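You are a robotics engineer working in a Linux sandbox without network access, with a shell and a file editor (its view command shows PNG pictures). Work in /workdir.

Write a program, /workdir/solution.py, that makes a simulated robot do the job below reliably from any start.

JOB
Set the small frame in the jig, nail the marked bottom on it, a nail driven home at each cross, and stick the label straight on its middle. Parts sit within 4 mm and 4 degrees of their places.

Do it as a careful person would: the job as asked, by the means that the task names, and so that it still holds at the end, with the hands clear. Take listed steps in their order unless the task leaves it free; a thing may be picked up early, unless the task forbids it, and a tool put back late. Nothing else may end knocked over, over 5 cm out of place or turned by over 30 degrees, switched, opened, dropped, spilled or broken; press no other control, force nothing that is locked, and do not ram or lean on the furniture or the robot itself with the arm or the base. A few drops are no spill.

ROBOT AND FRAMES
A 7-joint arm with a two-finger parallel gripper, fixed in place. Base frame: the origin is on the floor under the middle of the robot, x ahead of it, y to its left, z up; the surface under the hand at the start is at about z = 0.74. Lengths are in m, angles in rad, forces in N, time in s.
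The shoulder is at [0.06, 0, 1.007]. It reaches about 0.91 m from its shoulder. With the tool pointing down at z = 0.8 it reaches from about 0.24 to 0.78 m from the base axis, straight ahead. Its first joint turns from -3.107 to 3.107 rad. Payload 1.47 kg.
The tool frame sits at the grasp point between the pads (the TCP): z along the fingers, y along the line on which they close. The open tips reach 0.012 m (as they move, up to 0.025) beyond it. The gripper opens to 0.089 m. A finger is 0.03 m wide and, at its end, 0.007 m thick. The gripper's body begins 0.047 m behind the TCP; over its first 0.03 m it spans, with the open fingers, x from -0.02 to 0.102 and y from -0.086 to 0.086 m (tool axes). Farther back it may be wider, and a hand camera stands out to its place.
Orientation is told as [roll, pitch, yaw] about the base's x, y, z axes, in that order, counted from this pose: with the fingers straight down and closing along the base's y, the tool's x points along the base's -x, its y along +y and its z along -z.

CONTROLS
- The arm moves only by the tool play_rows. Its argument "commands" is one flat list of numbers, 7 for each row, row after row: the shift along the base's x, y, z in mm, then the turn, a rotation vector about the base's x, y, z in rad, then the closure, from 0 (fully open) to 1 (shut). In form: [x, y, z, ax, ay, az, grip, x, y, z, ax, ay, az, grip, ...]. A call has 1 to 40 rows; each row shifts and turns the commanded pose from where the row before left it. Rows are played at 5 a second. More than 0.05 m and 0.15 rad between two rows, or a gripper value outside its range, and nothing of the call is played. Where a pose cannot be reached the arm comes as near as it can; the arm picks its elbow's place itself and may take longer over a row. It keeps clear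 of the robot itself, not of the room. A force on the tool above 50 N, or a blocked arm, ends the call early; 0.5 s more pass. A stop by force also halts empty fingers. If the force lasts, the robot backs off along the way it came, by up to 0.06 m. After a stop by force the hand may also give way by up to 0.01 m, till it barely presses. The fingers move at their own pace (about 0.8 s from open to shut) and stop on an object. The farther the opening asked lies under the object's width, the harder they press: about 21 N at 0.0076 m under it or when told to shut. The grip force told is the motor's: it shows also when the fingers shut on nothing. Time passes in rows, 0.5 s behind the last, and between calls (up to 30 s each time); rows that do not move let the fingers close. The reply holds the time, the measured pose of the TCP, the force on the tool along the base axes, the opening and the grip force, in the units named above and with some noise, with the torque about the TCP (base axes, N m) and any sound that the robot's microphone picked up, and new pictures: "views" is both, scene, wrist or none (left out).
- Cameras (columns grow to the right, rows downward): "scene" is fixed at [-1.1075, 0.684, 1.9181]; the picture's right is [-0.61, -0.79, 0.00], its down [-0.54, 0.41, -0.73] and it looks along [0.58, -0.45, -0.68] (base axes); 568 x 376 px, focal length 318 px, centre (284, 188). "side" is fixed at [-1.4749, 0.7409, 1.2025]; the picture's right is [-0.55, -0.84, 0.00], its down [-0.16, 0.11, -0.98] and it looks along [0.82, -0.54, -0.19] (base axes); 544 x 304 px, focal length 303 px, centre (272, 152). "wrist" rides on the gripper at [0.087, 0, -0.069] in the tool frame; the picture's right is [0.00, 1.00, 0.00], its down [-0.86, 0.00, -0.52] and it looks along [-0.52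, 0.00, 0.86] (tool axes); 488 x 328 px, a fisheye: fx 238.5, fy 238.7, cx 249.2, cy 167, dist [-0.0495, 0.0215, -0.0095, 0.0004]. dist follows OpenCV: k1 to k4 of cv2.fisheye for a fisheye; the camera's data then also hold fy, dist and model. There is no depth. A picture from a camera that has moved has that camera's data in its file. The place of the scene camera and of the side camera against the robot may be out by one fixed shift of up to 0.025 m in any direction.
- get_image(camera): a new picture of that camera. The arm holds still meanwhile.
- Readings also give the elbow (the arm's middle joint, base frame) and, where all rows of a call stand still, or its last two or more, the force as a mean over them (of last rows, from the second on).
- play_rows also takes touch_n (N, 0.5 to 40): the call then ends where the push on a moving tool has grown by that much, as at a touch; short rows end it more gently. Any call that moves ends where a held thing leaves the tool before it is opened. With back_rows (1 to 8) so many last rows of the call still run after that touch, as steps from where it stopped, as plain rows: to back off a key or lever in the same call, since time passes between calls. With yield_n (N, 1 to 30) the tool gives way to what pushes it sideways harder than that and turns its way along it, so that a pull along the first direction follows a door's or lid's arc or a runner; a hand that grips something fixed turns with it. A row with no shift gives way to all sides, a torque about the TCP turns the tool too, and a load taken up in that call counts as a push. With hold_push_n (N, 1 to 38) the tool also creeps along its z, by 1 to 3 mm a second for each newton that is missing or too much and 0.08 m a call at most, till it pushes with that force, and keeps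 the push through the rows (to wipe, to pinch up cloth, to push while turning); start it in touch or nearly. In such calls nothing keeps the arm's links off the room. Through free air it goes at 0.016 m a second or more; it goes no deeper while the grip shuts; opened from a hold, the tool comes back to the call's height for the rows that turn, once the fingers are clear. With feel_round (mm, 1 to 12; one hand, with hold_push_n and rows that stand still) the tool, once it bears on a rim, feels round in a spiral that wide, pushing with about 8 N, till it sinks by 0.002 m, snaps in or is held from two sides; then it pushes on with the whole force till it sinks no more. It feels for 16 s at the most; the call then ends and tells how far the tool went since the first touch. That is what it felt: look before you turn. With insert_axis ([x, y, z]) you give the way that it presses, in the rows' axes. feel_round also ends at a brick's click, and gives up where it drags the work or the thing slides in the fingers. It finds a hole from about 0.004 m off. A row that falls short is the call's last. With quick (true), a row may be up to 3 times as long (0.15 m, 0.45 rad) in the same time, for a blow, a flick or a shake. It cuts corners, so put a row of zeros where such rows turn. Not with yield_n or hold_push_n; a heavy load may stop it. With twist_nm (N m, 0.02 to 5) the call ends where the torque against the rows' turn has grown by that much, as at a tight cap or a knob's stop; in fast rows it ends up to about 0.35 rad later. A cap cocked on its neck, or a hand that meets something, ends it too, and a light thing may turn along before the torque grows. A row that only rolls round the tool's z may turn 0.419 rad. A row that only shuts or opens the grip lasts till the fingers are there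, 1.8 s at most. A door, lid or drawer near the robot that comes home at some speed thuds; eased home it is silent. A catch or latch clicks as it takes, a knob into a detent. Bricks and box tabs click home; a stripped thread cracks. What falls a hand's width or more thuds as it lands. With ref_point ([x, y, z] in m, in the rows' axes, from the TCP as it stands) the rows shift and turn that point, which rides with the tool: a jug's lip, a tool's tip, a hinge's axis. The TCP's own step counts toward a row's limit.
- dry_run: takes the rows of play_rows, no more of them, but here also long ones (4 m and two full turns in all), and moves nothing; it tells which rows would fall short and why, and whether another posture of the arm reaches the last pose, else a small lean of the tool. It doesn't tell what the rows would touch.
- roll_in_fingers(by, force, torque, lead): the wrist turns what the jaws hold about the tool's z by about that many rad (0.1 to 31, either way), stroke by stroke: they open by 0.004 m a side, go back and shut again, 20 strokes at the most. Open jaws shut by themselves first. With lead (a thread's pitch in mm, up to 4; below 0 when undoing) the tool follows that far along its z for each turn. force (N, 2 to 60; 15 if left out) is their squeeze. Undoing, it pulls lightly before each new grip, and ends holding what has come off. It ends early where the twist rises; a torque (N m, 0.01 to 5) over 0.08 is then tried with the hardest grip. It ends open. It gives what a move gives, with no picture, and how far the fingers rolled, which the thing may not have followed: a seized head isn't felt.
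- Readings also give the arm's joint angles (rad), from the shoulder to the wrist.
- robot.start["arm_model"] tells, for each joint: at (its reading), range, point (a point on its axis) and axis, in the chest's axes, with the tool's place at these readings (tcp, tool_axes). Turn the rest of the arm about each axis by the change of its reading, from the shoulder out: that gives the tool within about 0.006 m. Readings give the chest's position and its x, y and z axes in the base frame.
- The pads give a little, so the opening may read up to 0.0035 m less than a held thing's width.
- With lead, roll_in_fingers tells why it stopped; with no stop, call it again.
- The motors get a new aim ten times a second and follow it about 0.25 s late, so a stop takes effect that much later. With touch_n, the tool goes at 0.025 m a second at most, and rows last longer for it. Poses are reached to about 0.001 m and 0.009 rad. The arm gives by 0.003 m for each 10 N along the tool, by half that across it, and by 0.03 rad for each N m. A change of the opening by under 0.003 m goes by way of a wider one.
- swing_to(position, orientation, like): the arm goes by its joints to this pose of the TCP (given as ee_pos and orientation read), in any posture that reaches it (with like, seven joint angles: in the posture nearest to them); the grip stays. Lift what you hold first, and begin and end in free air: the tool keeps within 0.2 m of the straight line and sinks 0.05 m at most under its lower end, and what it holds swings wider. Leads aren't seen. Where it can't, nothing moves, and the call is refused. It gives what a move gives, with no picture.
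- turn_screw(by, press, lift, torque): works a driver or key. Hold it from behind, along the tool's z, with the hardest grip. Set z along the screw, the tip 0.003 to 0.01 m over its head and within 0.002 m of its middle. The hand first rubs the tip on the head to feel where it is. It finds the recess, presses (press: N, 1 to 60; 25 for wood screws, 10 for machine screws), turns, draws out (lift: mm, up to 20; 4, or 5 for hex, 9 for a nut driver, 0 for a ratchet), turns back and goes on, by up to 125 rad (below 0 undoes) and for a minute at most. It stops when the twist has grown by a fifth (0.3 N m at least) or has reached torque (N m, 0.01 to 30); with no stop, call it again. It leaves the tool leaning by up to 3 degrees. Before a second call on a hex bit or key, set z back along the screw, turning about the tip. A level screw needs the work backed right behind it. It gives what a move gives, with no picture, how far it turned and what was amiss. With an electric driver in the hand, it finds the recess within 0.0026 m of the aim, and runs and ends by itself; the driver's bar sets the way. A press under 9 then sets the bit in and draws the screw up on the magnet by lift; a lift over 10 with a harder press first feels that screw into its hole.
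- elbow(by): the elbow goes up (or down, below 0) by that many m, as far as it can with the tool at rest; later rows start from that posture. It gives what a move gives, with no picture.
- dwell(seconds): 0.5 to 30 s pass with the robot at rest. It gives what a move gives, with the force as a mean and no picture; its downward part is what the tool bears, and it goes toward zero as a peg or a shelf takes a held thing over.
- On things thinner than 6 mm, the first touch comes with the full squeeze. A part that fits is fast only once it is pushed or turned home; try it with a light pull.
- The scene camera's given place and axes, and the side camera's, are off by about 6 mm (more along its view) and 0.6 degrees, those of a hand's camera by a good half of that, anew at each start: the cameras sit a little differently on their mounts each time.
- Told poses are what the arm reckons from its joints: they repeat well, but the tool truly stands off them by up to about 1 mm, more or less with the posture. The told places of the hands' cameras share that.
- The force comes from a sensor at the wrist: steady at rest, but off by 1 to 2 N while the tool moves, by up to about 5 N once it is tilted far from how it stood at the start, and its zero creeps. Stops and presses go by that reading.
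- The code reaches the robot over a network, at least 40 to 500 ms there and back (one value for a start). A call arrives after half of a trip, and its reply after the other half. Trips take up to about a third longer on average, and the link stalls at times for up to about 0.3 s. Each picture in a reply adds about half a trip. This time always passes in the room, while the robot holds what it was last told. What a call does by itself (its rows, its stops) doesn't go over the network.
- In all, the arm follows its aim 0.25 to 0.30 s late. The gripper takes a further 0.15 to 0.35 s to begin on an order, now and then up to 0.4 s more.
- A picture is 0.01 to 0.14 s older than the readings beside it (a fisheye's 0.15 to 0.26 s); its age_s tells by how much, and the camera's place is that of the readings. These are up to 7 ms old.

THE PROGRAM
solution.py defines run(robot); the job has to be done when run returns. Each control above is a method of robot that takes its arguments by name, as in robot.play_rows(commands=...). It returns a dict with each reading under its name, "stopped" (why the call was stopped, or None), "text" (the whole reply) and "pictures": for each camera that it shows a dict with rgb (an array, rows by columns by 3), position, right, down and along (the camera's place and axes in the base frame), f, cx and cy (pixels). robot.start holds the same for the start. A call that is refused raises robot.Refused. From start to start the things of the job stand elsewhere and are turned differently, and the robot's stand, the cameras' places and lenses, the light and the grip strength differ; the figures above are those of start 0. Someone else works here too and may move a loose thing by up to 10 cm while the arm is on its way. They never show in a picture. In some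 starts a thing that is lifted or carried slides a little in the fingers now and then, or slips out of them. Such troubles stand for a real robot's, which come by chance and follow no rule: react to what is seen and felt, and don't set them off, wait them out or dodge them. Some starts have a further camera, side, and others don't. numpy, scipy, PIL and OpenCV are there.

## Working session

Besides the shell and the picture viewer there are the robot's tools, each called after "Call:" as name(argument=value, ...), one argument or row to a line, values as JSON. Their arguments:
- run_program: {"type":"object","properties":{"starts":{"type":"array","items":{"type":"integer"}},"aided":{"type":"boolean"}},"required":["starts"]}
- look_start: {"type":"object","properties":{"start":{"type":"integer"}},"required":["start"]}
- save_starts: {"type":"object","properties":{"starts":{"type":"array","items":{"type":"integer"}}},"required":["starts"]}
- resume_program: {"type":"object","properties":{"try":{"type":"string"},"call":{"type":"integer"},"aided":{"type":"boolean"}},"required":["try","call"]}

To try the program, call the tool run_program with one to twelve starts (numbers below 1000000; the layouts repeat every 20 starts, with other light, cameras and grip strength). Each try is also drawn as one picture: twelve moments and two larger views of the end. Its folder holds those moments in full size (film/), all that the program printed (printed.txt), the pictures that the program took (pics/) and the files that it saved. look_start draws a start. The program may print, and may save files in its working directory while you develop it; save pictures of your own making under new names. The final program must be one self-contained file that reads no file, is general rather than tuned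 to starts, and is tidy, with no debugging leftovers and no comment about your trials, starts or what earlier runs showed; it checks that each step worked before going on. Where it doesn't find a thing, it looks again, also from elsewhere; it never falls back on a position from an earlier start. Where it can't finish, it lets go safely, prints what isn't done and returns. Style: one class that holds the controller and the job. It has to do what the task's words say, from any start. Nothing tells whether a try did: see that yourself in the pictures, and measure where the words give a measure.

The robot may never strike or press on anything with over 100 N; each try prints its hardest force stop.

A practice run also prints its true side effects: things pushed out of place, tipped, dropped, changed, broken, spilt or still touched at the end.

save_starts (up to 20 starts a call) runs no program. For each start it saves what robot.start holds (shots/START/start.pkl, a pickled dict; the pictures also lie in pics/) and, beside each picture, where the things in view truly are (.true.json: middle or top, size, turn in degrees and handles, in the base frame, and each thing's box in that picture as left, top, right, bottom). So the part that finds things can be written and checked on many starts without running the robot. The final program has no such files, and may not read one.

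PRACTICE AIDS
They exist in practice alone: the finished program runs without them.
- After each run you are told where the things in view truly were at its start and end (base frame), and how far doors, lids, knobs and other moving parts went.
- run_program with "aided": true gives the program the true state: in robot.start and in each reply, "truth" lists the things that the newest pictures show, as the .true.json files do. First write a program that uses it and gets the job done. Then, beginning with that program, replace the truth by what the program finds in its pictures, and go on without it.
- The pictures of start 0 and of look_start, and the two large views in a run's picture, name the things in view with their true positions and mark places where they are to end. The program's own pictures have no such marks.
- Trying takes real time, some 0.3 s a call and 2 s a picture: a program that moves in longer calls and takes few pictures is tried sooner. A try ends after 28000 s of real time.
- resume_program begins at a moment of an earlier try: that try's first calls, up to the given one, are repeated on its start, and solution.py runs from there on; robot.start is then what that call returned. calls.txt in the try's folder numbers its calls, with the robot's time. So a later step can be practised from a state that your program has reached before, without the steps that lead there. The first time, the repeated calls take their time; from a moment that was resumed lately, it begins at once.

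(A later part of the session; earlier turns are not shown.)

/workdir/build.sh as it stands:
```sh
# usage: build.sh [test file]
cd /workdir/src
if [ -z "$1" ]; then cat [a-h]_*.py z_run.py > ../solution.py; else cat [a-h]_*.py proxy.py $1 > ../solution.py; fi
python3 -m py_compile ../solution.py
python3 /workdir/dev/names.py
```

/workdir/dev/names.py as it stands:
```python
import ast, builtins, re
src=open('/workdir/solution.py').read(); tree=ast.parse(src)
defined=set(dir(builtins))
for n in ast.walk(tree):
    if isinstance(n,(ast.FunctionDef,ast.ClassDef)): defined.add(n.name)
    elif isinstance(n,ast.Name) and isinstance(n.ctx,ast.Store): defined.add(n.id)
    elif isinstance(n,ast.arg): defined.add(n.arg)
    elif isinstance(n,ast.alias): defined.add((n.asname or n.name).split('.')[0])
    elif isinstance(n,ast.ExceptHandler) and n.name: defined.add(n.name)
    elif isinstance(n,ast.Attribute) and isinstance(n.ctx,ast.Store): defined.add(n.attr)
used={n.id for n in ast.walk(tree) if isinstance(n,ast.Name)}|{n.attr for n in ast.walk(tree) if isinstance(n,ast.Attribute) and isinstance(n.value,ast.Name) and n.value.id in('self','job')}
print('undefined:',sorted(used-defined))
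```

```bash
cd /workdir/src; wc -l *.py; cat build.sh; cat a_head.py
```

```text
   78 a_head.py
  241 b_geom.py
  232 c_motion.py
  166 d_parts.py
  218 e_nails.py
   91 f_label.py
   91 proxy.py
   18 t_all.py
   17 t_collect.py
   22 t_drop.py
   19 t_dry.py
   17 t_label.py
   19 t_ladder.py
   18 t_ladder0.py
   36 t_lean.py
   15 t_nails.py
    7 t_parts.py
   44 t_rec.py
   43 t_rec0.py
   41 t_seam.py
   40 t_seam0.py
   24 t_slip.py
   19 t_stand.py
    8 t_survey.py
    7 t_x.py
 1531 total
"""Nails the bottom of a small tray onto its frame in a jig, and labels it.

Lengths are in m, angles in rad, forces in N. A pose is a pair (position, axes), with the axes
as the columns of a matrix. A part's x runs along its long side and its y away from the robot.
"""
from types import SimpleNamespace

import cv2
import numpy as np
from scipy.optimize import least_squares
from scipy.spatial.transform import Rotation

UP = np.array([0.0, 0.0, 1.0])
TOOL_DOWN = np.diag([-1.0, 1.0, -1.0])
FULL_OPENING = 0.0888
FINGERTIP = 0.0252                          # how far nearly shut fingers reach beyond the TCP
STIFFNESS = 1450.0                          # N for each m that the arm is sent into a surface
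SAG = 0.28                                  # how far it then slides outward, for each m
CAMERA_PLACE = np.array([0.087, 0.0, -0.069])
CAMERA_AXES = np.array([[0.0, 1.0, 0.0], [-0.856, 0.0, -0.517], [-0.517, 0.0, 0.856]]).T
WARM, BRIGHT, PALE = np.array([[1.0, 0.0, -1.0], [1 / 3, 1 / 3, 1 / 3], [1.0, 1 / 3, -1 / 3]])


def rim_marks(x, y, band):
    """Pairs of rectangles (x0, x1, y0, y1), just inside and just outside each side of a part."""
    ends = [((s * (x - band), s * x, -y, y), (s * x, s * (x + band), -y, y)) for s in (1, -1)]
    sides = [((-x, x, s * (y - band), s * y), (-x, x, s * y, s * (y + band))) for s in (1, -1)]
    return ends + sides


POCKET = (0.1065, 0.062)                    # half the room between the jig's stops
STOP_HEIGHT = 0.0497
CROSSES = [(x, y) for y in (0.0545, -0.0545) for x in (-0.082, 0.0, 0.082)]
HOLES = [(x, y) for y in (0.02, -0.02) for x in (-0.042, 0.0, 0.042)]
NAIL_LENGTH = 0.0256
NAIL_RADIUS = 0.0012
HOLE_DEPTH = 0.009
NAIL_LEAN = 0.03
NAIL_SHEAR = 0.31
OFFSET = 0.0028
DRIVE_FORCE = 42
PEEL_DIP = 1.15
NAIL_SLANT = 0.3                            # between a held nail and the fingers

# Each part: its boxes (x0, x1, y0, y1, z0, z1) about the middle of its top, the height of that
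# top over the bench, and marks: the first rectangle of each pair has more of its colour.
JIG = SimpleNamespace(
    name="jig", pitch=0.002, height=0.012, colour=WARM, contrast=0.08, marks=rim_marks(0.14, 0.095, 0.02),
    boxes=[(-0.14, 0.14, -0.0964, 0.0937, -0.012, 0),
           (-0.085, 0.085, 0.062, 0.082, 0, 0.0497), (-0.085, 0.085, -0.082, -0.062, 0, 0.0148),
           (0.1065, 0.1265, -0.0292, 0.0499, 0, 0.0497),
           (-0.1265, -0.1065, -0.0292, 0.0499, 0, 0.0497)])
FRAME = SimpleNamespace(
    name="frame", pitch=0.002, height=0.046, colour=PALE, contrast=0.12,
    marks=rim_marks(0.1055, 0.061, 0.012)
    + [(wall, (-0.06, 0.06, -0.02, 0.02)) for wall, _ in rim_marks(0.1055, 0.061, 0.012)],
    boxes=[(-0.1055, 0.1055, 0.049, 0.061, -0.046, 0), (-0.1055, 0.1055, -0.061, -0.049, -0.046, 0),
           (0.0935, 0.1055, -0.049, 0.049, -0.046, 0), (-0.1055, -0.0935, -0.049, 0.049, -0.046, 0)])
BOTTOM = SimpleNamespace(
    name="bottom", pitch=0.002, height=0.051, colour=PALE, contrast=0.15,
    marks=rim_marks(0.105, 0.0605, 0.012)
    + [((-0.06, 0.06, -0.02, 0.02), beside) for _, beside in rim_marks(0.105, 0.0605, 0.012)],
    boxes=[(-0.105, 0.105, -0.0605, 0.0605, -0.006, 0)])
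BLOCK = SimpleNamespace(
    name="nail block", pitch=0.002, height=0.030, colour=PALE, contrast=0.15,
    marks=rim_marks(0.06, 0.035, 0.016), boxes=[(-0.06, 0.06, -0.035, 0.035, -0.030, 0)])
LABEL = SimpleNamespace(
    name="label", pitch=0.002, height=0.0758, colour=BRIGHT, contrast=0.3,
    marks=rim_marks(0.035, 0.03, 0.012)
    + [((-0.03, 0.03, -0.025, 0.025), (-0.05, 0.05, 0.04, 0.1))],
    boxes=[(-0.035, 0.035, -0.03, 0.03, 0, 0)])
LABEL_FAR_PART = SimpleNamespace(name='far part', boxes=[(-0.035, 0.035, -0.01, 0.03, 0, 0)])
NAIL_MARKS = ([((x, x + 0.007, -0.00075, 0.00075), (x, x + 0.007, 0.002 * s, 0.004 * s))
               for x in (-0.0105, -0.0035, 0.0035) for s in (1, -1)]
              + [((0.004 * s, 0.012 * s, -0.002, 0.002), (0.014 * s, 0.02 * s, -0.002, 0.002))
                 for s in (1, -1)])
NAIL_ON_PALE = SimpleNamespace(pitch=0.0005, colour=-PALE, contrast=0.12, marks=NAIL_MARKS)
NAIL_ON_DARK = SimpleNamespace(pitch=0.0005, colour=-WARM, contrast=0.03, marks=NAIL_MARKS)cat: build.sh: No such file or directory
```

```bash
cd /workdir/src; cat c_motion.py
```

```text
class Trouble(Exception):
    """A step of the job could not be done."""


class TrayJob:
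    """The arm's controller and the steps of the job."""

    def __init__(self, robot):
        self.robot = robot
        self.reply = robot.start
        self.model = {key: np.array(value) for key, value in robot.start["arm_model"].items()}
        self.chest = np.array(robot.start["chest position"])
        self.shoulder = self.chest + self.model["point"][0]
        self.aim = self.tool()
        self.closure = 0.0
        self.mount = np.zeros(6)
        self.bench = 0.74
        self.jig = None
        self.overview = []

    # Readings and moves

    def tool(self):
        axes = Rotation.from_euler("xyz", self.reply["orientation"]).as_matrix() @ TOOL_DOWN
        return np.array(self.reply["ee_pos"]), axes

    def force(self):
        return np.array(self.reply.get("mean force", self.reply["force"]))

    def opening(self):
        return self.reply["gripper_width"]

    def outward(self, point):
        """The heading from the shoulder to a point."""
        return heading(point - self.shoulder)

    def rows(self, poses, step):
        """The rows that lead from the commanded pose through these poses."""
        rows, (position, axes) = [], self.aim
        for pose in poses:
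            shift, rotation = pose[0] - position, turn_between(axes, pose[1])
            count = int(max(np.linalg.norm(shift) / step, np.linalg.norm(rotation) / 0.14)) + 1
            rows += [[*(1000 * shift / count), *(rotation / count), self.closure]] * count
            position, axes = pose
        return rows

    def follow(self, poses, step=0.045, rest=0, **options):
        """Moves through poses, then rests for some rows. Tells whether nothing stopped it."""
        rows = self.rows(poses, step) + [[0, 0, 0, 0, 0, 0, self.closure]] * rest
        for first in range(0, len(rows), 40):
            commands = [float(value) for row in rows[first:first + 40] for value in row]
            self.reply = self.robot.play_rows(commands=commands, **options)
            if self.reply["stopped"]:
                self.aim = self.tool()
                return False
        self.aim = poses[-1] if poses else self.aim
        return True

    def move(self, position, axes=None, **options):
        return self.follow([(position, self.aim[1] if axes is None else axes)], **options)

    def shift(self, by, **options):
        return self.move(self.aim[0] + by, **options)

    def rest(self, rows=3):
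        self.follow([], rest=rows)

    def settle(self, position, axes=None, step=0.02):
        """Moves to a pose in free air and takes out what the arm is left off by."""
        axes = self.aim[1] if axes is None else axes
        self.move(position, axes, step=step, rest=2)
        if (np.linalg.norm(self.tool()[0] - position) > 0.0012
                or np.linalg.norm(turn_between(self.tool()[1], axes)) > 0.012):
            self.aim = self.tool()
            self.move(position, axes, rest=2)
        if np.linalg.norm(self.tool()[0] - position) > 0.004:
            raise Trouble("the arm does not reach where it has to go")

    def travel(self, position, axes=None, height=0.15):
        """Goes up to a height over the bench, across, and down. The camera never turns inward."""
        axes = self.aim[1] if axes is None else axes
        self.aim = self.tool()
        here = self.aim[0]
        top = max(self.bench + height, min(here[2], position[2]))
        start, end = (np.r_[point[:2], max(point[2], top)] for point in (here, position))
        way = [(start, self.aim[1]), (end, axes), (position, axes)]
        if np.linalg.norm(turn_between(self.aim[1], axes)) > 2:
            way.insert(1, ((start + end) / 2, pointing_down(self.outward(end))))
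        return self.follow(way, rest=2)

    def fingers(self, opening):
        """Sets the opening, and waits until the fingers are there or press on something."""
        self.closure = 1 - opening / FULL_OPENING
        self.rest(1)
        for _ in range(5):
            before = self.opening()
            self.rest(2)
            steady = abs(self.opening() - before) < 0.0006
            if steady and (abs(self.opening() - opening) < 0.002 or self.reply["finger_force"] > 12):
                return

    def touch(self, by, force=1.5, step=0.001):
        """Moves slowly by this much at most. Tells whether the tool met something on the way."""
        met = not self.shift(by, step=step, touch_n=force)
        self.rest(2)
        return met

    def push(self):
        """The force on the tool, less what it read in free air."""
        return self.force() - self.unloaded

    def bear(self, push):
        """One step toward having the work push on the tool with this force."""
        more = np.minimum(push - self.push(), 8) * [0.5, 0.5, 1]
        sag = SAG * more[2] * level(self.outward(self.aim[0]))
        self.shift(-(more + sag) / STIFFNESS, step=0.006, rest=2)

    def feel_height(self, point, axes):
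        """The height of the surface near a point, felt with the shut fingertips."""
        self.travel(point + (FINGERTIP + 0.007) * UP, axes, height=0.1)
        if not self.touch(-0.014 * UP):
            raise Trouble("a surface is not where it was seen")
        height = self.tool()[0][2] - FINGERTIP
        self.shift(0.02 * UP)
        return height

    # Postures

    def joints_for(self, pose, joints):
        """Joint angles near the given ones that reach a pose, or None."""
        model = self.model
        for _ in range(40):
            origin, axes, pivots, hinges = self.chest, np.eye(3), [], []
            for point, axis, angle in zip(model["point"], model["axis"], joints - model["at"]):
                pivots.append(origin + axes @ point)
                hinges.append(axes @ axis)
                axes = axes @ turn(axis, angle)
                origin = pivots[-1] - axes @ point
            tcp = origin + axes @ model["tcp"]
            error = np.r_[pose[0] - tcp, 0.3 * turn_between(axes @ model["tool_axes"].T, pose[1])]
            if np.linalg.norm(error) < 0.001:
                return joints
            jacobian = np.vstack([np.cross(hinges, tcp - pivots).T, 0.3 * np.transpose(hinges)])
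            change = jacobian.T @ np.linalg.solve(jacobian @ jacobian.T + 1e-4 * np.eye(6), error)
            joints = np.clip(joints + change / max(1, np.abs(change).max() / 0.3), *model["range"].T)
        return None

    def swing(self, pose, joints):
        angles = Rotation.from_matrix(pose[1] @ TOOL_DOWN).as_euler("xyz")
        self.reply = self.robot.swing_to(position=pose[0].tolist(), orientation=angles.tolist(),
                                         like=joints.tolist())
        self.aim = self.tool()

    def stand_upright(self, yaw):
        """Swings, high over the bench, to the posture for working from above toward yaw."""
        self.move(np.r_[self.aim[0][:2], max(self.aim[0][2], self.bench + 0.2)])
        position = np.r_[(self.shoulder + 0.45 * level(yaw))[:2], self.bench + 0.3]
        pose = (position, pointing_down(yaw))
        self.swing(pose, self.joints_for(pose, np.array([yaw, 0, 0, 1.9, 0, 1.2, 0])))

    # Looking

    def look(self):
        picture = self.robot.get_image(camera="wrist")["pictures"]["wrist"]
        return make_view(picture, self.opening(), self.mount)

    def look_at(self, point, distance, yaw, pitch):
        """A picture with the point a little above its middle, clear of the fingers."""
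        axes = pointing_down(yaw, pitch)
        self.travel(point - axes @ (CAMERA_AXES @ [0, -0.25 * distance, distance] + CAMERA_PLACE), axes)
        return self.look()

    def look_down_on(self, point, distance=0.38):
        pitch = np.clip(2.5 * (np.linalg.norm((point - self.shoulder)[:2]) - 0.47), 0.1, 0.7)
        return self.look_at(point, distance, self.outward(point), pitch)

    def survey(self):
        """Pictures of the bench on both sides of the jig."""
        return [self.look_down_on(at(self.jig, x, y))
                for x, y in ((0.3, 0.03), (0, -0.03), (-0.28, -0.06))]

    def find_jig(self):
        """Finds the jig, and from views of it the bench's height and how the camera is mounted."""
        ahead = self.outward(self.aim[0])
        self.stand_upright(ahead)
        self.fingers(0)
        for yaw in ahead + np.array([0, 0.5, -0.5, -1.0, 1.0, 1.5, -1.5]):
            centre = np.r_[(self.shoulder + 0.5 * level(yaw))[:2], self.bench + JIG.height]
            self.jig = search([self.look_down_on(centre)], JIG, centre, 0.3, yaw - np.pi / 2, "xyzw", 0.55)
            if self.jig is None:
                continue
            away = heading(self.jig[1][:, 1])
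            views = [self.look_at(at(self.jig, x, 0, 0.02), 0.27, away + side, pitch)
                     for x, side, pitch in ((0, 0, 0.45), (0.1, -1.0, 0.2), (0, -1.9, -0.2),
                                            (0, 0, -0.1), (0, 1.9, -0.2), (-0.1, 1.0, 0.2))]
            self.overview = self.survey()
            pose, share, mount = fit(views + self.overview, JIG, self.jig, "xyzw",
                                     (10, 8, 6, 4, 3, 2, 1.5), self.mount)
            if share > 0.6:
                self.jig, self.mount, self.bench = pose, mount, pose[0][2] - JIG.height
                return
        raise Trouble("the jig was not found")

    def spot(self, views, part, near, reach, raised=0.0):
        """The level pose of a part that the views show near a point, or None."""
        centre = np.r_[near[:2], self.bench + part.height + raised]
        return search(views, part, centre, reach, heading(self.jig[1][:, 0]), "xyzw")

    def still_lies(self, part, pose):
        """Whether a look from where the hand stands shows a part at this pose."""
        seen, share, _ = fit([self.look()], part, pose, "xyzw")
        return share > 0.7 and np.linalg.norm((seen[0] - pose[0])[:2]) < 0.004

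    def locate(self, part, near=None, raised=0.0):
        """Looks at a part from two sides, and searches the bench if it is not where expected."""
        for attempt in range(3):
            if near is None or attempt:
                if attempt:
                    self.overview = self.survey()
                rough = self.spot(self.overview, part, self.jig[0], 0.55)
                if rough is None:
                    continue
                near, raised = rough[0], 0.0
            target = np.r_[near[:2], self.bench + part.height + raised]
            across = level(self.outward(near) + np.pi / 2)
            views = [self.look_down_on(target + side * across, 0.22) for side in (0.06, -0.06)]
            pose = self.spot(views, part, near, 0.11, raised)
            if pose is not None:
                return fit(views, part, pose, "xyzuvw", (3, 2, 1.5))[0]
        raise Trouble(f"the {part.name} was not found")
```

```bash
cd /workdir/src; cat e_nails.py
```

```text
    # The nails

    def nail_bottom(self):
        self.find_block()
        holes = list(HOLES)
        for x, y in CROSSES:
            cross = at(self.bottom, x, y)
            for attempt in range(8):
                grip = self.fetch_stray_nail(everywhere=not holes) if attempt or not holes else None
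                if grip is None and holes:
                    grip = self.take_nail(holes.pop(0))
                head = None if grip is None else self.start_nail(cross, grip)
                if head is not None and self.drive_home(cross, head):
                    break
            else:
                raise Trouble("a cross has no nail")

    def find_block(self):
        block = self.locate(BLOCK)
        views = [self.look_at(at(block, z=0.01), 0.19, self.outward(block[0]) + side, 0.1)
                 for side in (1.2, -1.2)]
        self.block = fit(views, BLOCK, block, "xyzw", (3, 2, 1.5))[0]

    def upright(self):
        """The axes of a standing nail, and of the tool that presses on it."""
        return pointing_down(heading(self.jig[1][:, 0]))

    @staticmethod
    def nail_grip(head):
        """The pose of a held nail's point in the tool's, with its head at this place."""
        axes = turn([0, 1, 0], -NAIL_SLANT)
        return head + NAIL_LENGTH * axes[:, 2], axes

    def holds_nail(self):
        return 0.0022 < self.opening() < 0.0045

    def take_nail(self, hole):
        """Draws the nail from a hole of the block. Returns the grip on it, or None."""
        grip = self.nail_grip(np.array([-0.007, 0, FINGERTIP - 0.0127]))
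        self.fingers(0.012)
        for _ in range(3):
            position, axes = self.carrying((at(self.block, *hole, -HOLE_DEPTH), self.upright()), grip)
            self.travel(position + 0.04 * UP, axes, height=0.12)
            if self.still_lies(BLOCK, self.block):
                break
            self.find_block()
        else:
            raise Trouble("the nail block is not where it was seen")
        self.settle(position)
        self.fingers(0)
        self.shift(0.015 * UP, step=0.005)
        return grip if self.holds_nail() else None

    def start_nail(self, cross, grip):
        """Presses the held nail into the wood and lets go. Returns where its head stands, or None.

        A push toward the far stop lays the shank against a pad, so that the nail slides less easily.
        """
        along, away, _ = self.jig[1].T
        point = cross - 0.002 * away
        pose = self.carrying((point + 0.012 * UP, turn(along, -NAIL_LEAN) @ self.upright()), grip)
        self.travel(*pose, height=0.122)
        self.settle(*pose)
        self.unloaded = self.force()
        if not (self.holds_nail() and self.touch(-0.02 * UP)):
            return None

        def held():
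            position, axes = combine(self.tool(), grip)
            return position + axes[:, 2] * (point - position)[2] / axes[2, 2]

        def press(down, aside):
            keep = (self.push() - STIFFNESS * (point - held())) @ along
            self.bear(down * UP - aside * away + keep * along)

        for _ in range(70):
            down = self.push()[2]
            clear = at(self.tool(), -0.015, 0, FINGERTIP)[2] - cross[2]
            if down > 13 or clear < 0.0025 or not self.holds_nail():
                break
            press(down + (1.9 if down < 6.5 else 0.75), min(NAIL_SHEAR * down, 3.3) * (down > 4))
        self.rest(12)
        head = held() + NAIL_LENGTH * (UP + NAIL_LEAN * away)
        stands = self.holds_nail()
        self.fingers(0.012)
        self.shift(0.04 * UP, step=0.01)
        return head if stands else None

    def drive_home(self, cross, head):
        """Presses a standing nail in with a fingertip until its head lies on the wood.

        Tells whether a nail stood there.
        """
        away, axes = self.jig[1][:, 1], self.upright()
        self.travel(head + (FINGERTIP + 0.006) * UP, axes, height=0.1)
        self.fingers(0)
        for attempt, side in enumerate((1, -1, 1, -1)):
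            self.settle(head + side * OFFSET * away + (FINGERTIP + 0.004) * UP)
            self.unloaded = self.force()
            if not self.touch(-(0.032 if attempt else 0.012) * UP, step=0.003 if attempt else 0.001):
                return False
            if self.tool()[0][2] - FINGERTIP < cross[2] + 0.002:
                self.shift(0.02 * UP)
                return True
            self.press_down(cross[2])
            self.shift(0.03 * UP)
        raise Trouble("a nail does not go home")

    def press_down(self, floor):
        """Presses as hard as the arm may until the fingertips sink no more, then eases off."""
        force, heights = DRIVE_FORCE, []
        for _ in range(80):
            self.bear(min(5 + 6 * len(heights), force) * UP)
            heights.append(self.tool()[0][2] - FINGERTIP)
            if self.reply["stopped"]:
                force, heights = force - 0.4, []
            patience = 3 if heights and heights[-1] < floor + 0.001 else 6
            if len(heights) > 6 + patience and heights[-patience] - heights[-1] < 0.00015:
                break
        self.bear(np.zeros(3))

    # A nail that has fallen

    def height_at(self, point):
        """The height of the uppermost known surface at a point's place."""
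        tops = [self.bench]
        for part, pose in ((JIG, self.jig), (BOTTOM, self.bottom), (BLOCK, self.block)):
            x, y, _ = within(pose, point)
            tops += [pose[0][2] + top for x0, x1, y0, y1, _, top in part.boxes
                     if x0 < x < x1 and y0 < y < y1]
        return max(tops)

    def stray_nails(self, everywhere):
        """Looks over the bottom or all the work. Yields the model and middle of what may be a nail."""
        away = heading(self.jig[1][:, 1])
        between = np.r_[(self.block[0] + self.jig[0])[:2] / 2, self.bench]
        places = (self.bottom[0], between, self.block[0])
        views = [self.look_at(place, 0.23, away, 0.2) for place in places[:3 if everywhere else 1]]
        levels = ((NAIL_ON_PALE, self.bottom[0], 0.12), (NAIL_ON_PALE, self.block[0], 0.07),
                  (NAIL_ON_DARK, between + 0.09 * self.jig[1][:, 0], 0.19),
                  (NAIL_ON_DARK, self.jig[0], 0.17), (NAIL_ON_DARK, at(self.jig, z=STOP_HEIGHT), 0.14))
        for model, centre, reach in levels if everywhere else levels[:1]:
            for nail in candidates(views, model, centre + NAIL_RADIUS * UP, reach, away, 16):
                if all(abs(self.height_at(at(nail, 0, y)) - centre[2]) < 0.001 for y in (-0.003, 0.003)):
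                    yield model, nail[0]

    def fetch_stray_nail(self, everywhere):
        """Finds a lying nail and takes it up point downward. Returns the grip on it, or None."""
        self.fingers(0)
        for model, place in self.stray_nails(everywhere):
            for guess in (1, -1, 1, -1):
                views = [self.look_at(place, 0.18, self.outward(place) + side, 0.2) for side in (-0.8, 0.8)]
                nail = lying_nail(views, model, place)
                log("RES   stray", self.robot.rel(place)[0], nail and self.robot.rel(nail[0])[0])
                if nail is None:
                    break
                place = nail[0]
                grip = self.lift_by_head(place, guess * nail[1][:, 0])
                if grip is not None:
                    return self.regrip_at_edge(grip)
        return None

    def lift_by_head(self, middle, toward_head):
        """Pinches a lying nail's head with the very tips of the fingers. Returns the grip, or None."""
        camera = toward_head * np.sign(toward_head @ level(self.outward(middle)))
        position = middle + 0.005 * toward_head + (FINGERTIP - NAIL_RADIUS) * UP
        self.fingers(0.009)
        self.travel(position + 0.02 * UP, pointing_down(heading(camera)))
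        self.settle(position + 0.005 * UP)
        self.unloaded = self.force()
        self.touch(-0.009 * UP)
        for _ in range(3):
            self.bear(2.5 * UP)
        self.fingers(0)
        grip = relative(self.tool(), (middle, pointing_down(heading(toward_head))))
        if self.holds_nail():
            self.shift(0.005 * UP, step=0.002, rest=3)
        if not self.holds_nail():
            self.fingers(0.009)
            self.shift(0.02 * UP)
            self.fingers(0)
            return None
        return grip

    def regrip_at_edge(self, grip):
        """Lays the nail with its head over the bottom's end, grips it well there and swings it down."""
        along, axes = self.jig[1][:, 0], self.upright()
        edge = at(self.bottom, BOTTOM.boxes[0][1], -0.049)
        head = edge + 0.007 * along + 0.001 * UP
        position, holding = self.carrying((head - NAIL_LENGTH / 2 * along, axes), grip)
        self.travel(position + 0.008 * UP, holding, height=0.11)
        self.settle(position + 0.005 * UP)
        if not self.holds_nail():
            return None
        self.touch(-0.009 * UP)
        self.fingers(0.009)
        self.shift(0.008 * UP)

        held = np.array([-0.0095, 0, FINGERTIP - 0.012])

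        def head_at(point, pitch):
            pitched = axes @ turn([0, 1, 0], pitch)
            return point - pitched @ held, pitched

        self.travel(*head_at(head + 0.025 * UP, 0), height=0.11)
        self.settle(*head_at(head + 0.015 * UP, 0))
        self.settle(*head_at(head, 0), step=0.005)
        self.fingers(0)
        self.shift(0.01 * UP, step=0.005)
        if not self.holds_nail():
            return None
        self.follow([head_at(edge + 0.025 * along + 0.035 * UP, 0.9),
                     head_at(edge + 0.025 * along + 0.015 * UP, 0.9)], step=0.01)
        self.follow([head_at(edge + 0.012 * along + 0.016 * UP, 0.7),
                     head_at(edge + 0.0013 * along + 0.016 * UP, NAIL_SLANT)], step=0.001, rest=2)
        self.shift(0.005 * along + 0.005 * UP)
        return self.nail_grip(held) if self.holds_nail() else None
```

```bash
cd /workdir; cat build.sh; cat src/b_geom.py
```

```text
# usage: build.sh [test file]
cd /workdir/src
if [ -z "$1" ]; then cat [a-h]_*.py z_run.py > ../solution.py; else cat [a-h]_*.py proxy.py $1 > ../solution.py; fi
python3 -m py_compile ../solution.py
python3 /workdir/dev/names.py


def turn(axis, angle=1.0):
    return Rotation.from_rotvec(np.asarray(axis) * angle).as_matrix()


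def turn_between(start, end):
    return Rotation.from_matrix(end @ start.T).as_rotvec()


def heading(direction):
    return np.arctan2(direction[1], direction[0])


def level(yaw):
    """The level unit vector with this heading."""
    return np.array([np.cos(yaw), np.sin(yaw), 0.0])


def pointing_down(yaw, pitch=0.0):
    """Tool axes with the camera toward yaw and the fingers pitched from straight down that way."""
    return turn(UP, yaw + np.pi) @ turn([0, 1, 0], pitch) @ TOOL_DOWN


def pointing_along(yaw, dip, camera_side):
    """Tool axes with one finger over the other, pointing toward yaw and dipping by dip."""
    z = np.cos(dip) * level(yaw) - np.sin(dip) * UP
    x = camera_side * level(yaw + np.pi / 2)
    return np.array([x, np.cross(z, x), z]).T


def at(pose, x=0.0, y=0.0, z=0.0):
    """The point with these coordinates in a pose."""
    return pose[0] + pose[1] @ [x, y, z]


def within(pose, point):
    """The coordinates of a point in a pose."""
    return (point - pose[0]) @ pose[1]


def combine(pose, local):
    """A pose that is given in another one."""
    return at(pose, *local[0]), pose[1] @ local[1]


def relative(pose, other):
    """The other pose as seen from the first."""
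    return within(pose, other[0]), pose[1].T @ other[1]


def make_view(picture, opening, mount):
    """A wrist picture with its camera's model and a mask that leaves out the gripper."""
    left, _, right = np.linalg.svd(np.array([picture[k] for k in ("right", "down", "along")]).T)
    rgb = np.asarray(picture["rgb"], np.float32)
    view = SimpleNamespace(
        told=(np.array(picture["position"], float), left @ right), dist=np.array(picture["dist"]),
        focal=np.array([picture["f"], picture["fy"]]),
        centre=np.array([picture["cx"], picture["cy"]]) - 0.5,
        image=cv2.GaussianBlur(np.log(rgb + 12), (0, 0), 0.6), pose=(CAMERA_PLACE, CAMERA_AXES))
    view.free = np.zeros(rgb.shape[:2], np.uint8)
    cv2.circle(view.free, tuple(int(c) for c in view.centre), int(0.97 * view.focal[0]), 1, -1)
    view.free[:2] = view.free[int(view.centre[1] + 0.52 * view.focal[1]):] = 0
    tip = 0.028 - 0.011 * (opening / FULL_OPENING) ** 2
    outline = [(-0.003, tip), (0.011, tip), (0.03, -0.015), (0.055, -0.05), (-0.008, -0.05)]
    for side in (1, -1):
        corners = [(x, side * (opening / 2 + y), z) for x in (-0.017, 0.017) for y, z in outline]
        cv2.fillConvexPoly(view.free, cv2.convexHull(project(view, corners).astype(np.int32)), 0)
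    remount(view, mount)
    return view


def remount(view, mount):
    """Corrects the camera's told pose by a shift and a turn in its own axes."""
    view.pose = (at(view.told, *mount[:3]), view.told[1] @ turn(mount[3:]))


def project(view, points):
    local = within(view.pose, np.asarray(points))
    across = np.hypot(local[..., 0], local[..., 1]) + 1e-12
    angle = np.minimum(np.arctan2(across, local[..., 2]), 1.4)
    radius = angle * np.polyval([*view.dist[::-1], 1], angle ** 2)
    return local[..., :2] * (radius / across)[..., None] * view.focal + view.centre


def pick(image, pixels, method=cv2.INTER_CUBIC):
    pixels = pixels.astype(np.float32)
    return cv2.remap(image, pixels[..., 0], pixels[..., 1], method)


def top_view(views, pose, reach, pitch):
    """The log colours on the plane of a pose, out to reach, and where any view shows them."""
    steps = np.arange(-round(reach / pitch), round(reach / pitch) + 1) * pitch
    points = pose[0] + steps[None, :, None] * pose[1][:, 0] + steps[:, None, None] * pose[1][:, 1]
    total = weights = 0
    for view in views:
        pixels = project(view, points)
        weight = pick(view.free, pixels, cv2.INTER_NEAREST) / np.linalg.norm(
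            points - view.pose[0], axis=-1) ** 8
        total = total + pick(view.image, pixels) * weight[..., None]
        weights = weights + weight
    return (total / (weights[..., None] + 1e-12)).astype(np.float32), weights > 0, points


def candidates(views, part, centre, reach, facing, count=4):
    """The level poses within reach of centre, at its height, where a part's marks show best."""
    pitch = part.pitch * (2 if reach > 0.2 else 1)
    margin = round(np.abs(part.marks).max() / pitch) + 4
    colours, seen, _ = top_view(views, (centre, np.eye(3)), reach + margin * pitch, pitch)
    layers = np.dstack([colours @ part.colour, seen]).astype(np.float32)
    size = len(seen)
    inner = size - 2 * margin
    steps = (np.arange(inner) - inner // 2) * pitch
    near = np.hypot(*np.meshgrid(steps, steps)) < reach
    peaks = []
    for yaw in facing + np.arange(-0.5, 0.5, 1 / 60) * np.pi:
        warp = cv2.getRotationMatrix2D((size // 2, size // 2), np.degrees(yaw), 1)
        sums = cv2.integral(cv2.warpAffine(layers, warp, (size, size)))

        def mean(rectangle):
            xs, ys = margin + np.sort(np.floor(np.reshape(rectangle, (2, 2)) / pitch + 1)).astype(int)
            corner = [sums[y:y + inner, x:x + inner] for y in ys for x in xs]
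            value, count = np.moveaxis(corner[0] - corner[1] - corner[2] + corner[3], -1, 0)
            return np.where(count > 0.5 * np.ptp(xs) * np.ptp(ys), value / (count + 1e-6), np.nan)

        contrasts = np.array([mean(more) - mean(less) for more, less in part.marks])
        score = near * np.nan_to_num(np.minimum(contrasts, 2 * contrasts.min(0)).mean(0))
        highest = (score > part.contrast) & (score == cv2.dilate(score, np.ones((15, 15))))
        peaks += [(score[row, column], centre + turn(UP, yaw) @ [steps[column], steps[row], 0], yaw)
                  for row, column in np.argwhere(highest)]
    poses = []
    for _, position, yaw in sorted(peaks, key=lambda peak: -peak[0]):
        if len(poses) < count and all(np.linalg.norm(position - pose[0]) > 25 * part.pitch for pose in poses):
            poses.append((position, turn(UP, yaw)))
    return poses


def edge_points(boxes):
    """Points along all edges of the boxes, and the direction of the edge at each."""
    points, directions = [], []
    for box in np.reshape(boxes, (-1, 3, 2)):
        for axis in range(3):
            count = int((box[axis, 1] - box[axis, 0]) / 0.003)
            spans = [np.unique(span) for span in box]
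            spans[axis] = np.linspace(*box[axis], count + 2)[1:-1]
            points.append(np.stack(np.meshgrid(*spans), -1).reshape(-1, 3))
            directions.append(np.tile(np.eye(3)[axis], (len(points[-1]), 1)))
    return np.vstack(points), np.vstack(directions)


def in_sight(points, eye, boxes):
    rays = eye - points + 1e-9
    clear = np.ones(len(points), bool)
    for box in np.reshape(boxes, (-1, 3, 2)):
        if np.ptp(box, axis=1).min() > 0:
            low, high = (box[:, 0] + 2e-4 - points) / rays, (box[:, 1] - 2e-4 - points) / rays
            clear &= np.maximum(np.minimum(low, high).max(1), 0) >= np.maximum(low, high).min(1)
    return clear


def find_edges(view, points, directions, reach):
    """For each model point: the pixel of the nearest strong edge, its normal and its strength."""
    pixels = project(view, points)
    along = project(view, points + 0.001 * directions) - pixels
    length = np.linalg.norm(along, axis=1)
    along /= length[:, None] + 1e-9
    normal = along[:, ::-1] * [1, -1]
    steps = np.arange(-reach - 0.5, reach + 0.51, 0.25)
    lines = pixels[:, None] + normal[:, None] * steps[None, :, None]
    profile = sum(pick(view.image, lines + k * along[:, None]) for k in (-1, 0, 1)) / 3
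    slope, steps = np.linalg.norm(profile[:, 4:] - profile[:, :-4], axis=2), steps[2:-2]
    peak = np.argmax(slope * np.exp(-0.5 * (steps / reach) ** 2), axis=1)
    inside = np.clip(peak, 1, len(steps) - 2)
    before, top, after = (slope[np.arange(len(peak)), inside + k] for k in (-1, 0, 1))
    fraction = np.clip(0.5 * (before - after) / np.minimum(before + after - 2 * top, -1e-6), -1, 1)
    usable = pick(view.free, lines, cv2.INTER_NEAREST).all(1) & (length > 0.25)
    edge = pixels + normal * (steps[inside] + 0.25 * fraction)[:, None]
    return edge, normal, np.where(peak == inside, top, 0), usable


def fit(views, part, pose, freedoms="xyw", reaches=(8, 5, 3, 2, 1.5), mount=None):
    """Fits a part's edges to the pictures. Freedoms: shifts x, y, z and turns u, v, w about them.

    Returns the pose, the share of the edges in sight that agree with it, and the camera's mount,
    which is fitted as well if one is given.
    """
    points, directions = edge_points(part.boxes)
    chosen = ["xyzuvw".index(freedom) for freedom in freedoms]

    def place(values):
        change = np.zeros(6)
        change[chosen] = values[:len(chosen)]
        if mount is not None:
            for view in views:
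                remount(view, mount + values[len(chosen):])
        return at(pose, *change[:3]), pose[1] @ turn(change[3:])

    def misses(values):
        position, axes = place(values)
        return np.concatenate([
            ((project(view, position + model @ axes.T) - edge) * normal).sum(1)
            for view, model, edge, normal, _ in found])

    values = np.zeros(len(chosen) + (0 if mount is None else 6))
    for reach in reaches:
        position, axes = place(values)
        found, expected = [], 0
        for view in views:
            edge, normal, strength, usable = find_edges(
                view, position + points @ axes.T, directions @ axes.T, reach)
            usable &= in_sight(points, within((position, axes), view.pose[0]), part.boxes)
            kept = usable & (strength > 0.05)
            found.append((view, points[kept], edge[kept], normal[kept], strength[kept]))
            expected += usable.sum()
        weights = np.minimum(np.concatenate([entry[-1] for entry in found]) / 0.25, 1)
        if len(weights) < 20:
            return pose, 0.0, mount
        values = least_squares(lambda v: np.r_[misses(v) * weights, 10 * v], values, loss="cauchy",
                               f_scale=0.2 * reach, x_scale=0.001, max_nfev=15).x
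    share = (np.abs(misses(values)) < 0.8).sum() / expected
    return place(values), share, None if mount is None else mount + values[len(chosen):]


def search(views, part, centre, reach, facing, freedoms="xyw", least=0.45):
    """The pose of a part near centre, if at least that share of its edges bears it out."""
    fits = [fit(views, part, pose, freedoms) for pose in candidates(views, part, centre, reach, facing)]
    pose, share, _ = max(fits, key=lambda found: found[1], default=(None, 0, None))
    return pose if share >= least else None


def lying_nail(views, model, near):
    """The pose of a nail that each view shows near a point, x toward its wider end, or None."""
    found = [candidates(some, model, near, 0.015, 0) for some in (views, views[:1], views[1:])]
    if not all(found) or any(abs(within(found[0][0], poses[0][0])[1]) > 0.002 for poses in found):
        return None
    nail = found[0][0]
    marks = top_view(views, nail, 0.02, 0.0005)[0] @ model.colour
    line, beside = (marks[rows].mean(0) - np.median(marks) for rows in ([39, 40, 41], [36, 37, 43, 44]))
    shift = np.argmax(np.convolve(line - 0.5 * np.median(line[25:55]), np.ones(49), "valid"))
    wider = beside[shift + 43:shift + 49].mean() > beside[shift:shift + 6].mean()
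    return at(nail, (shift - (17.5 if wider else 14.5)) * 0.0005), nail[1] @ turn(UP, 0 if wider else np.pi)
```

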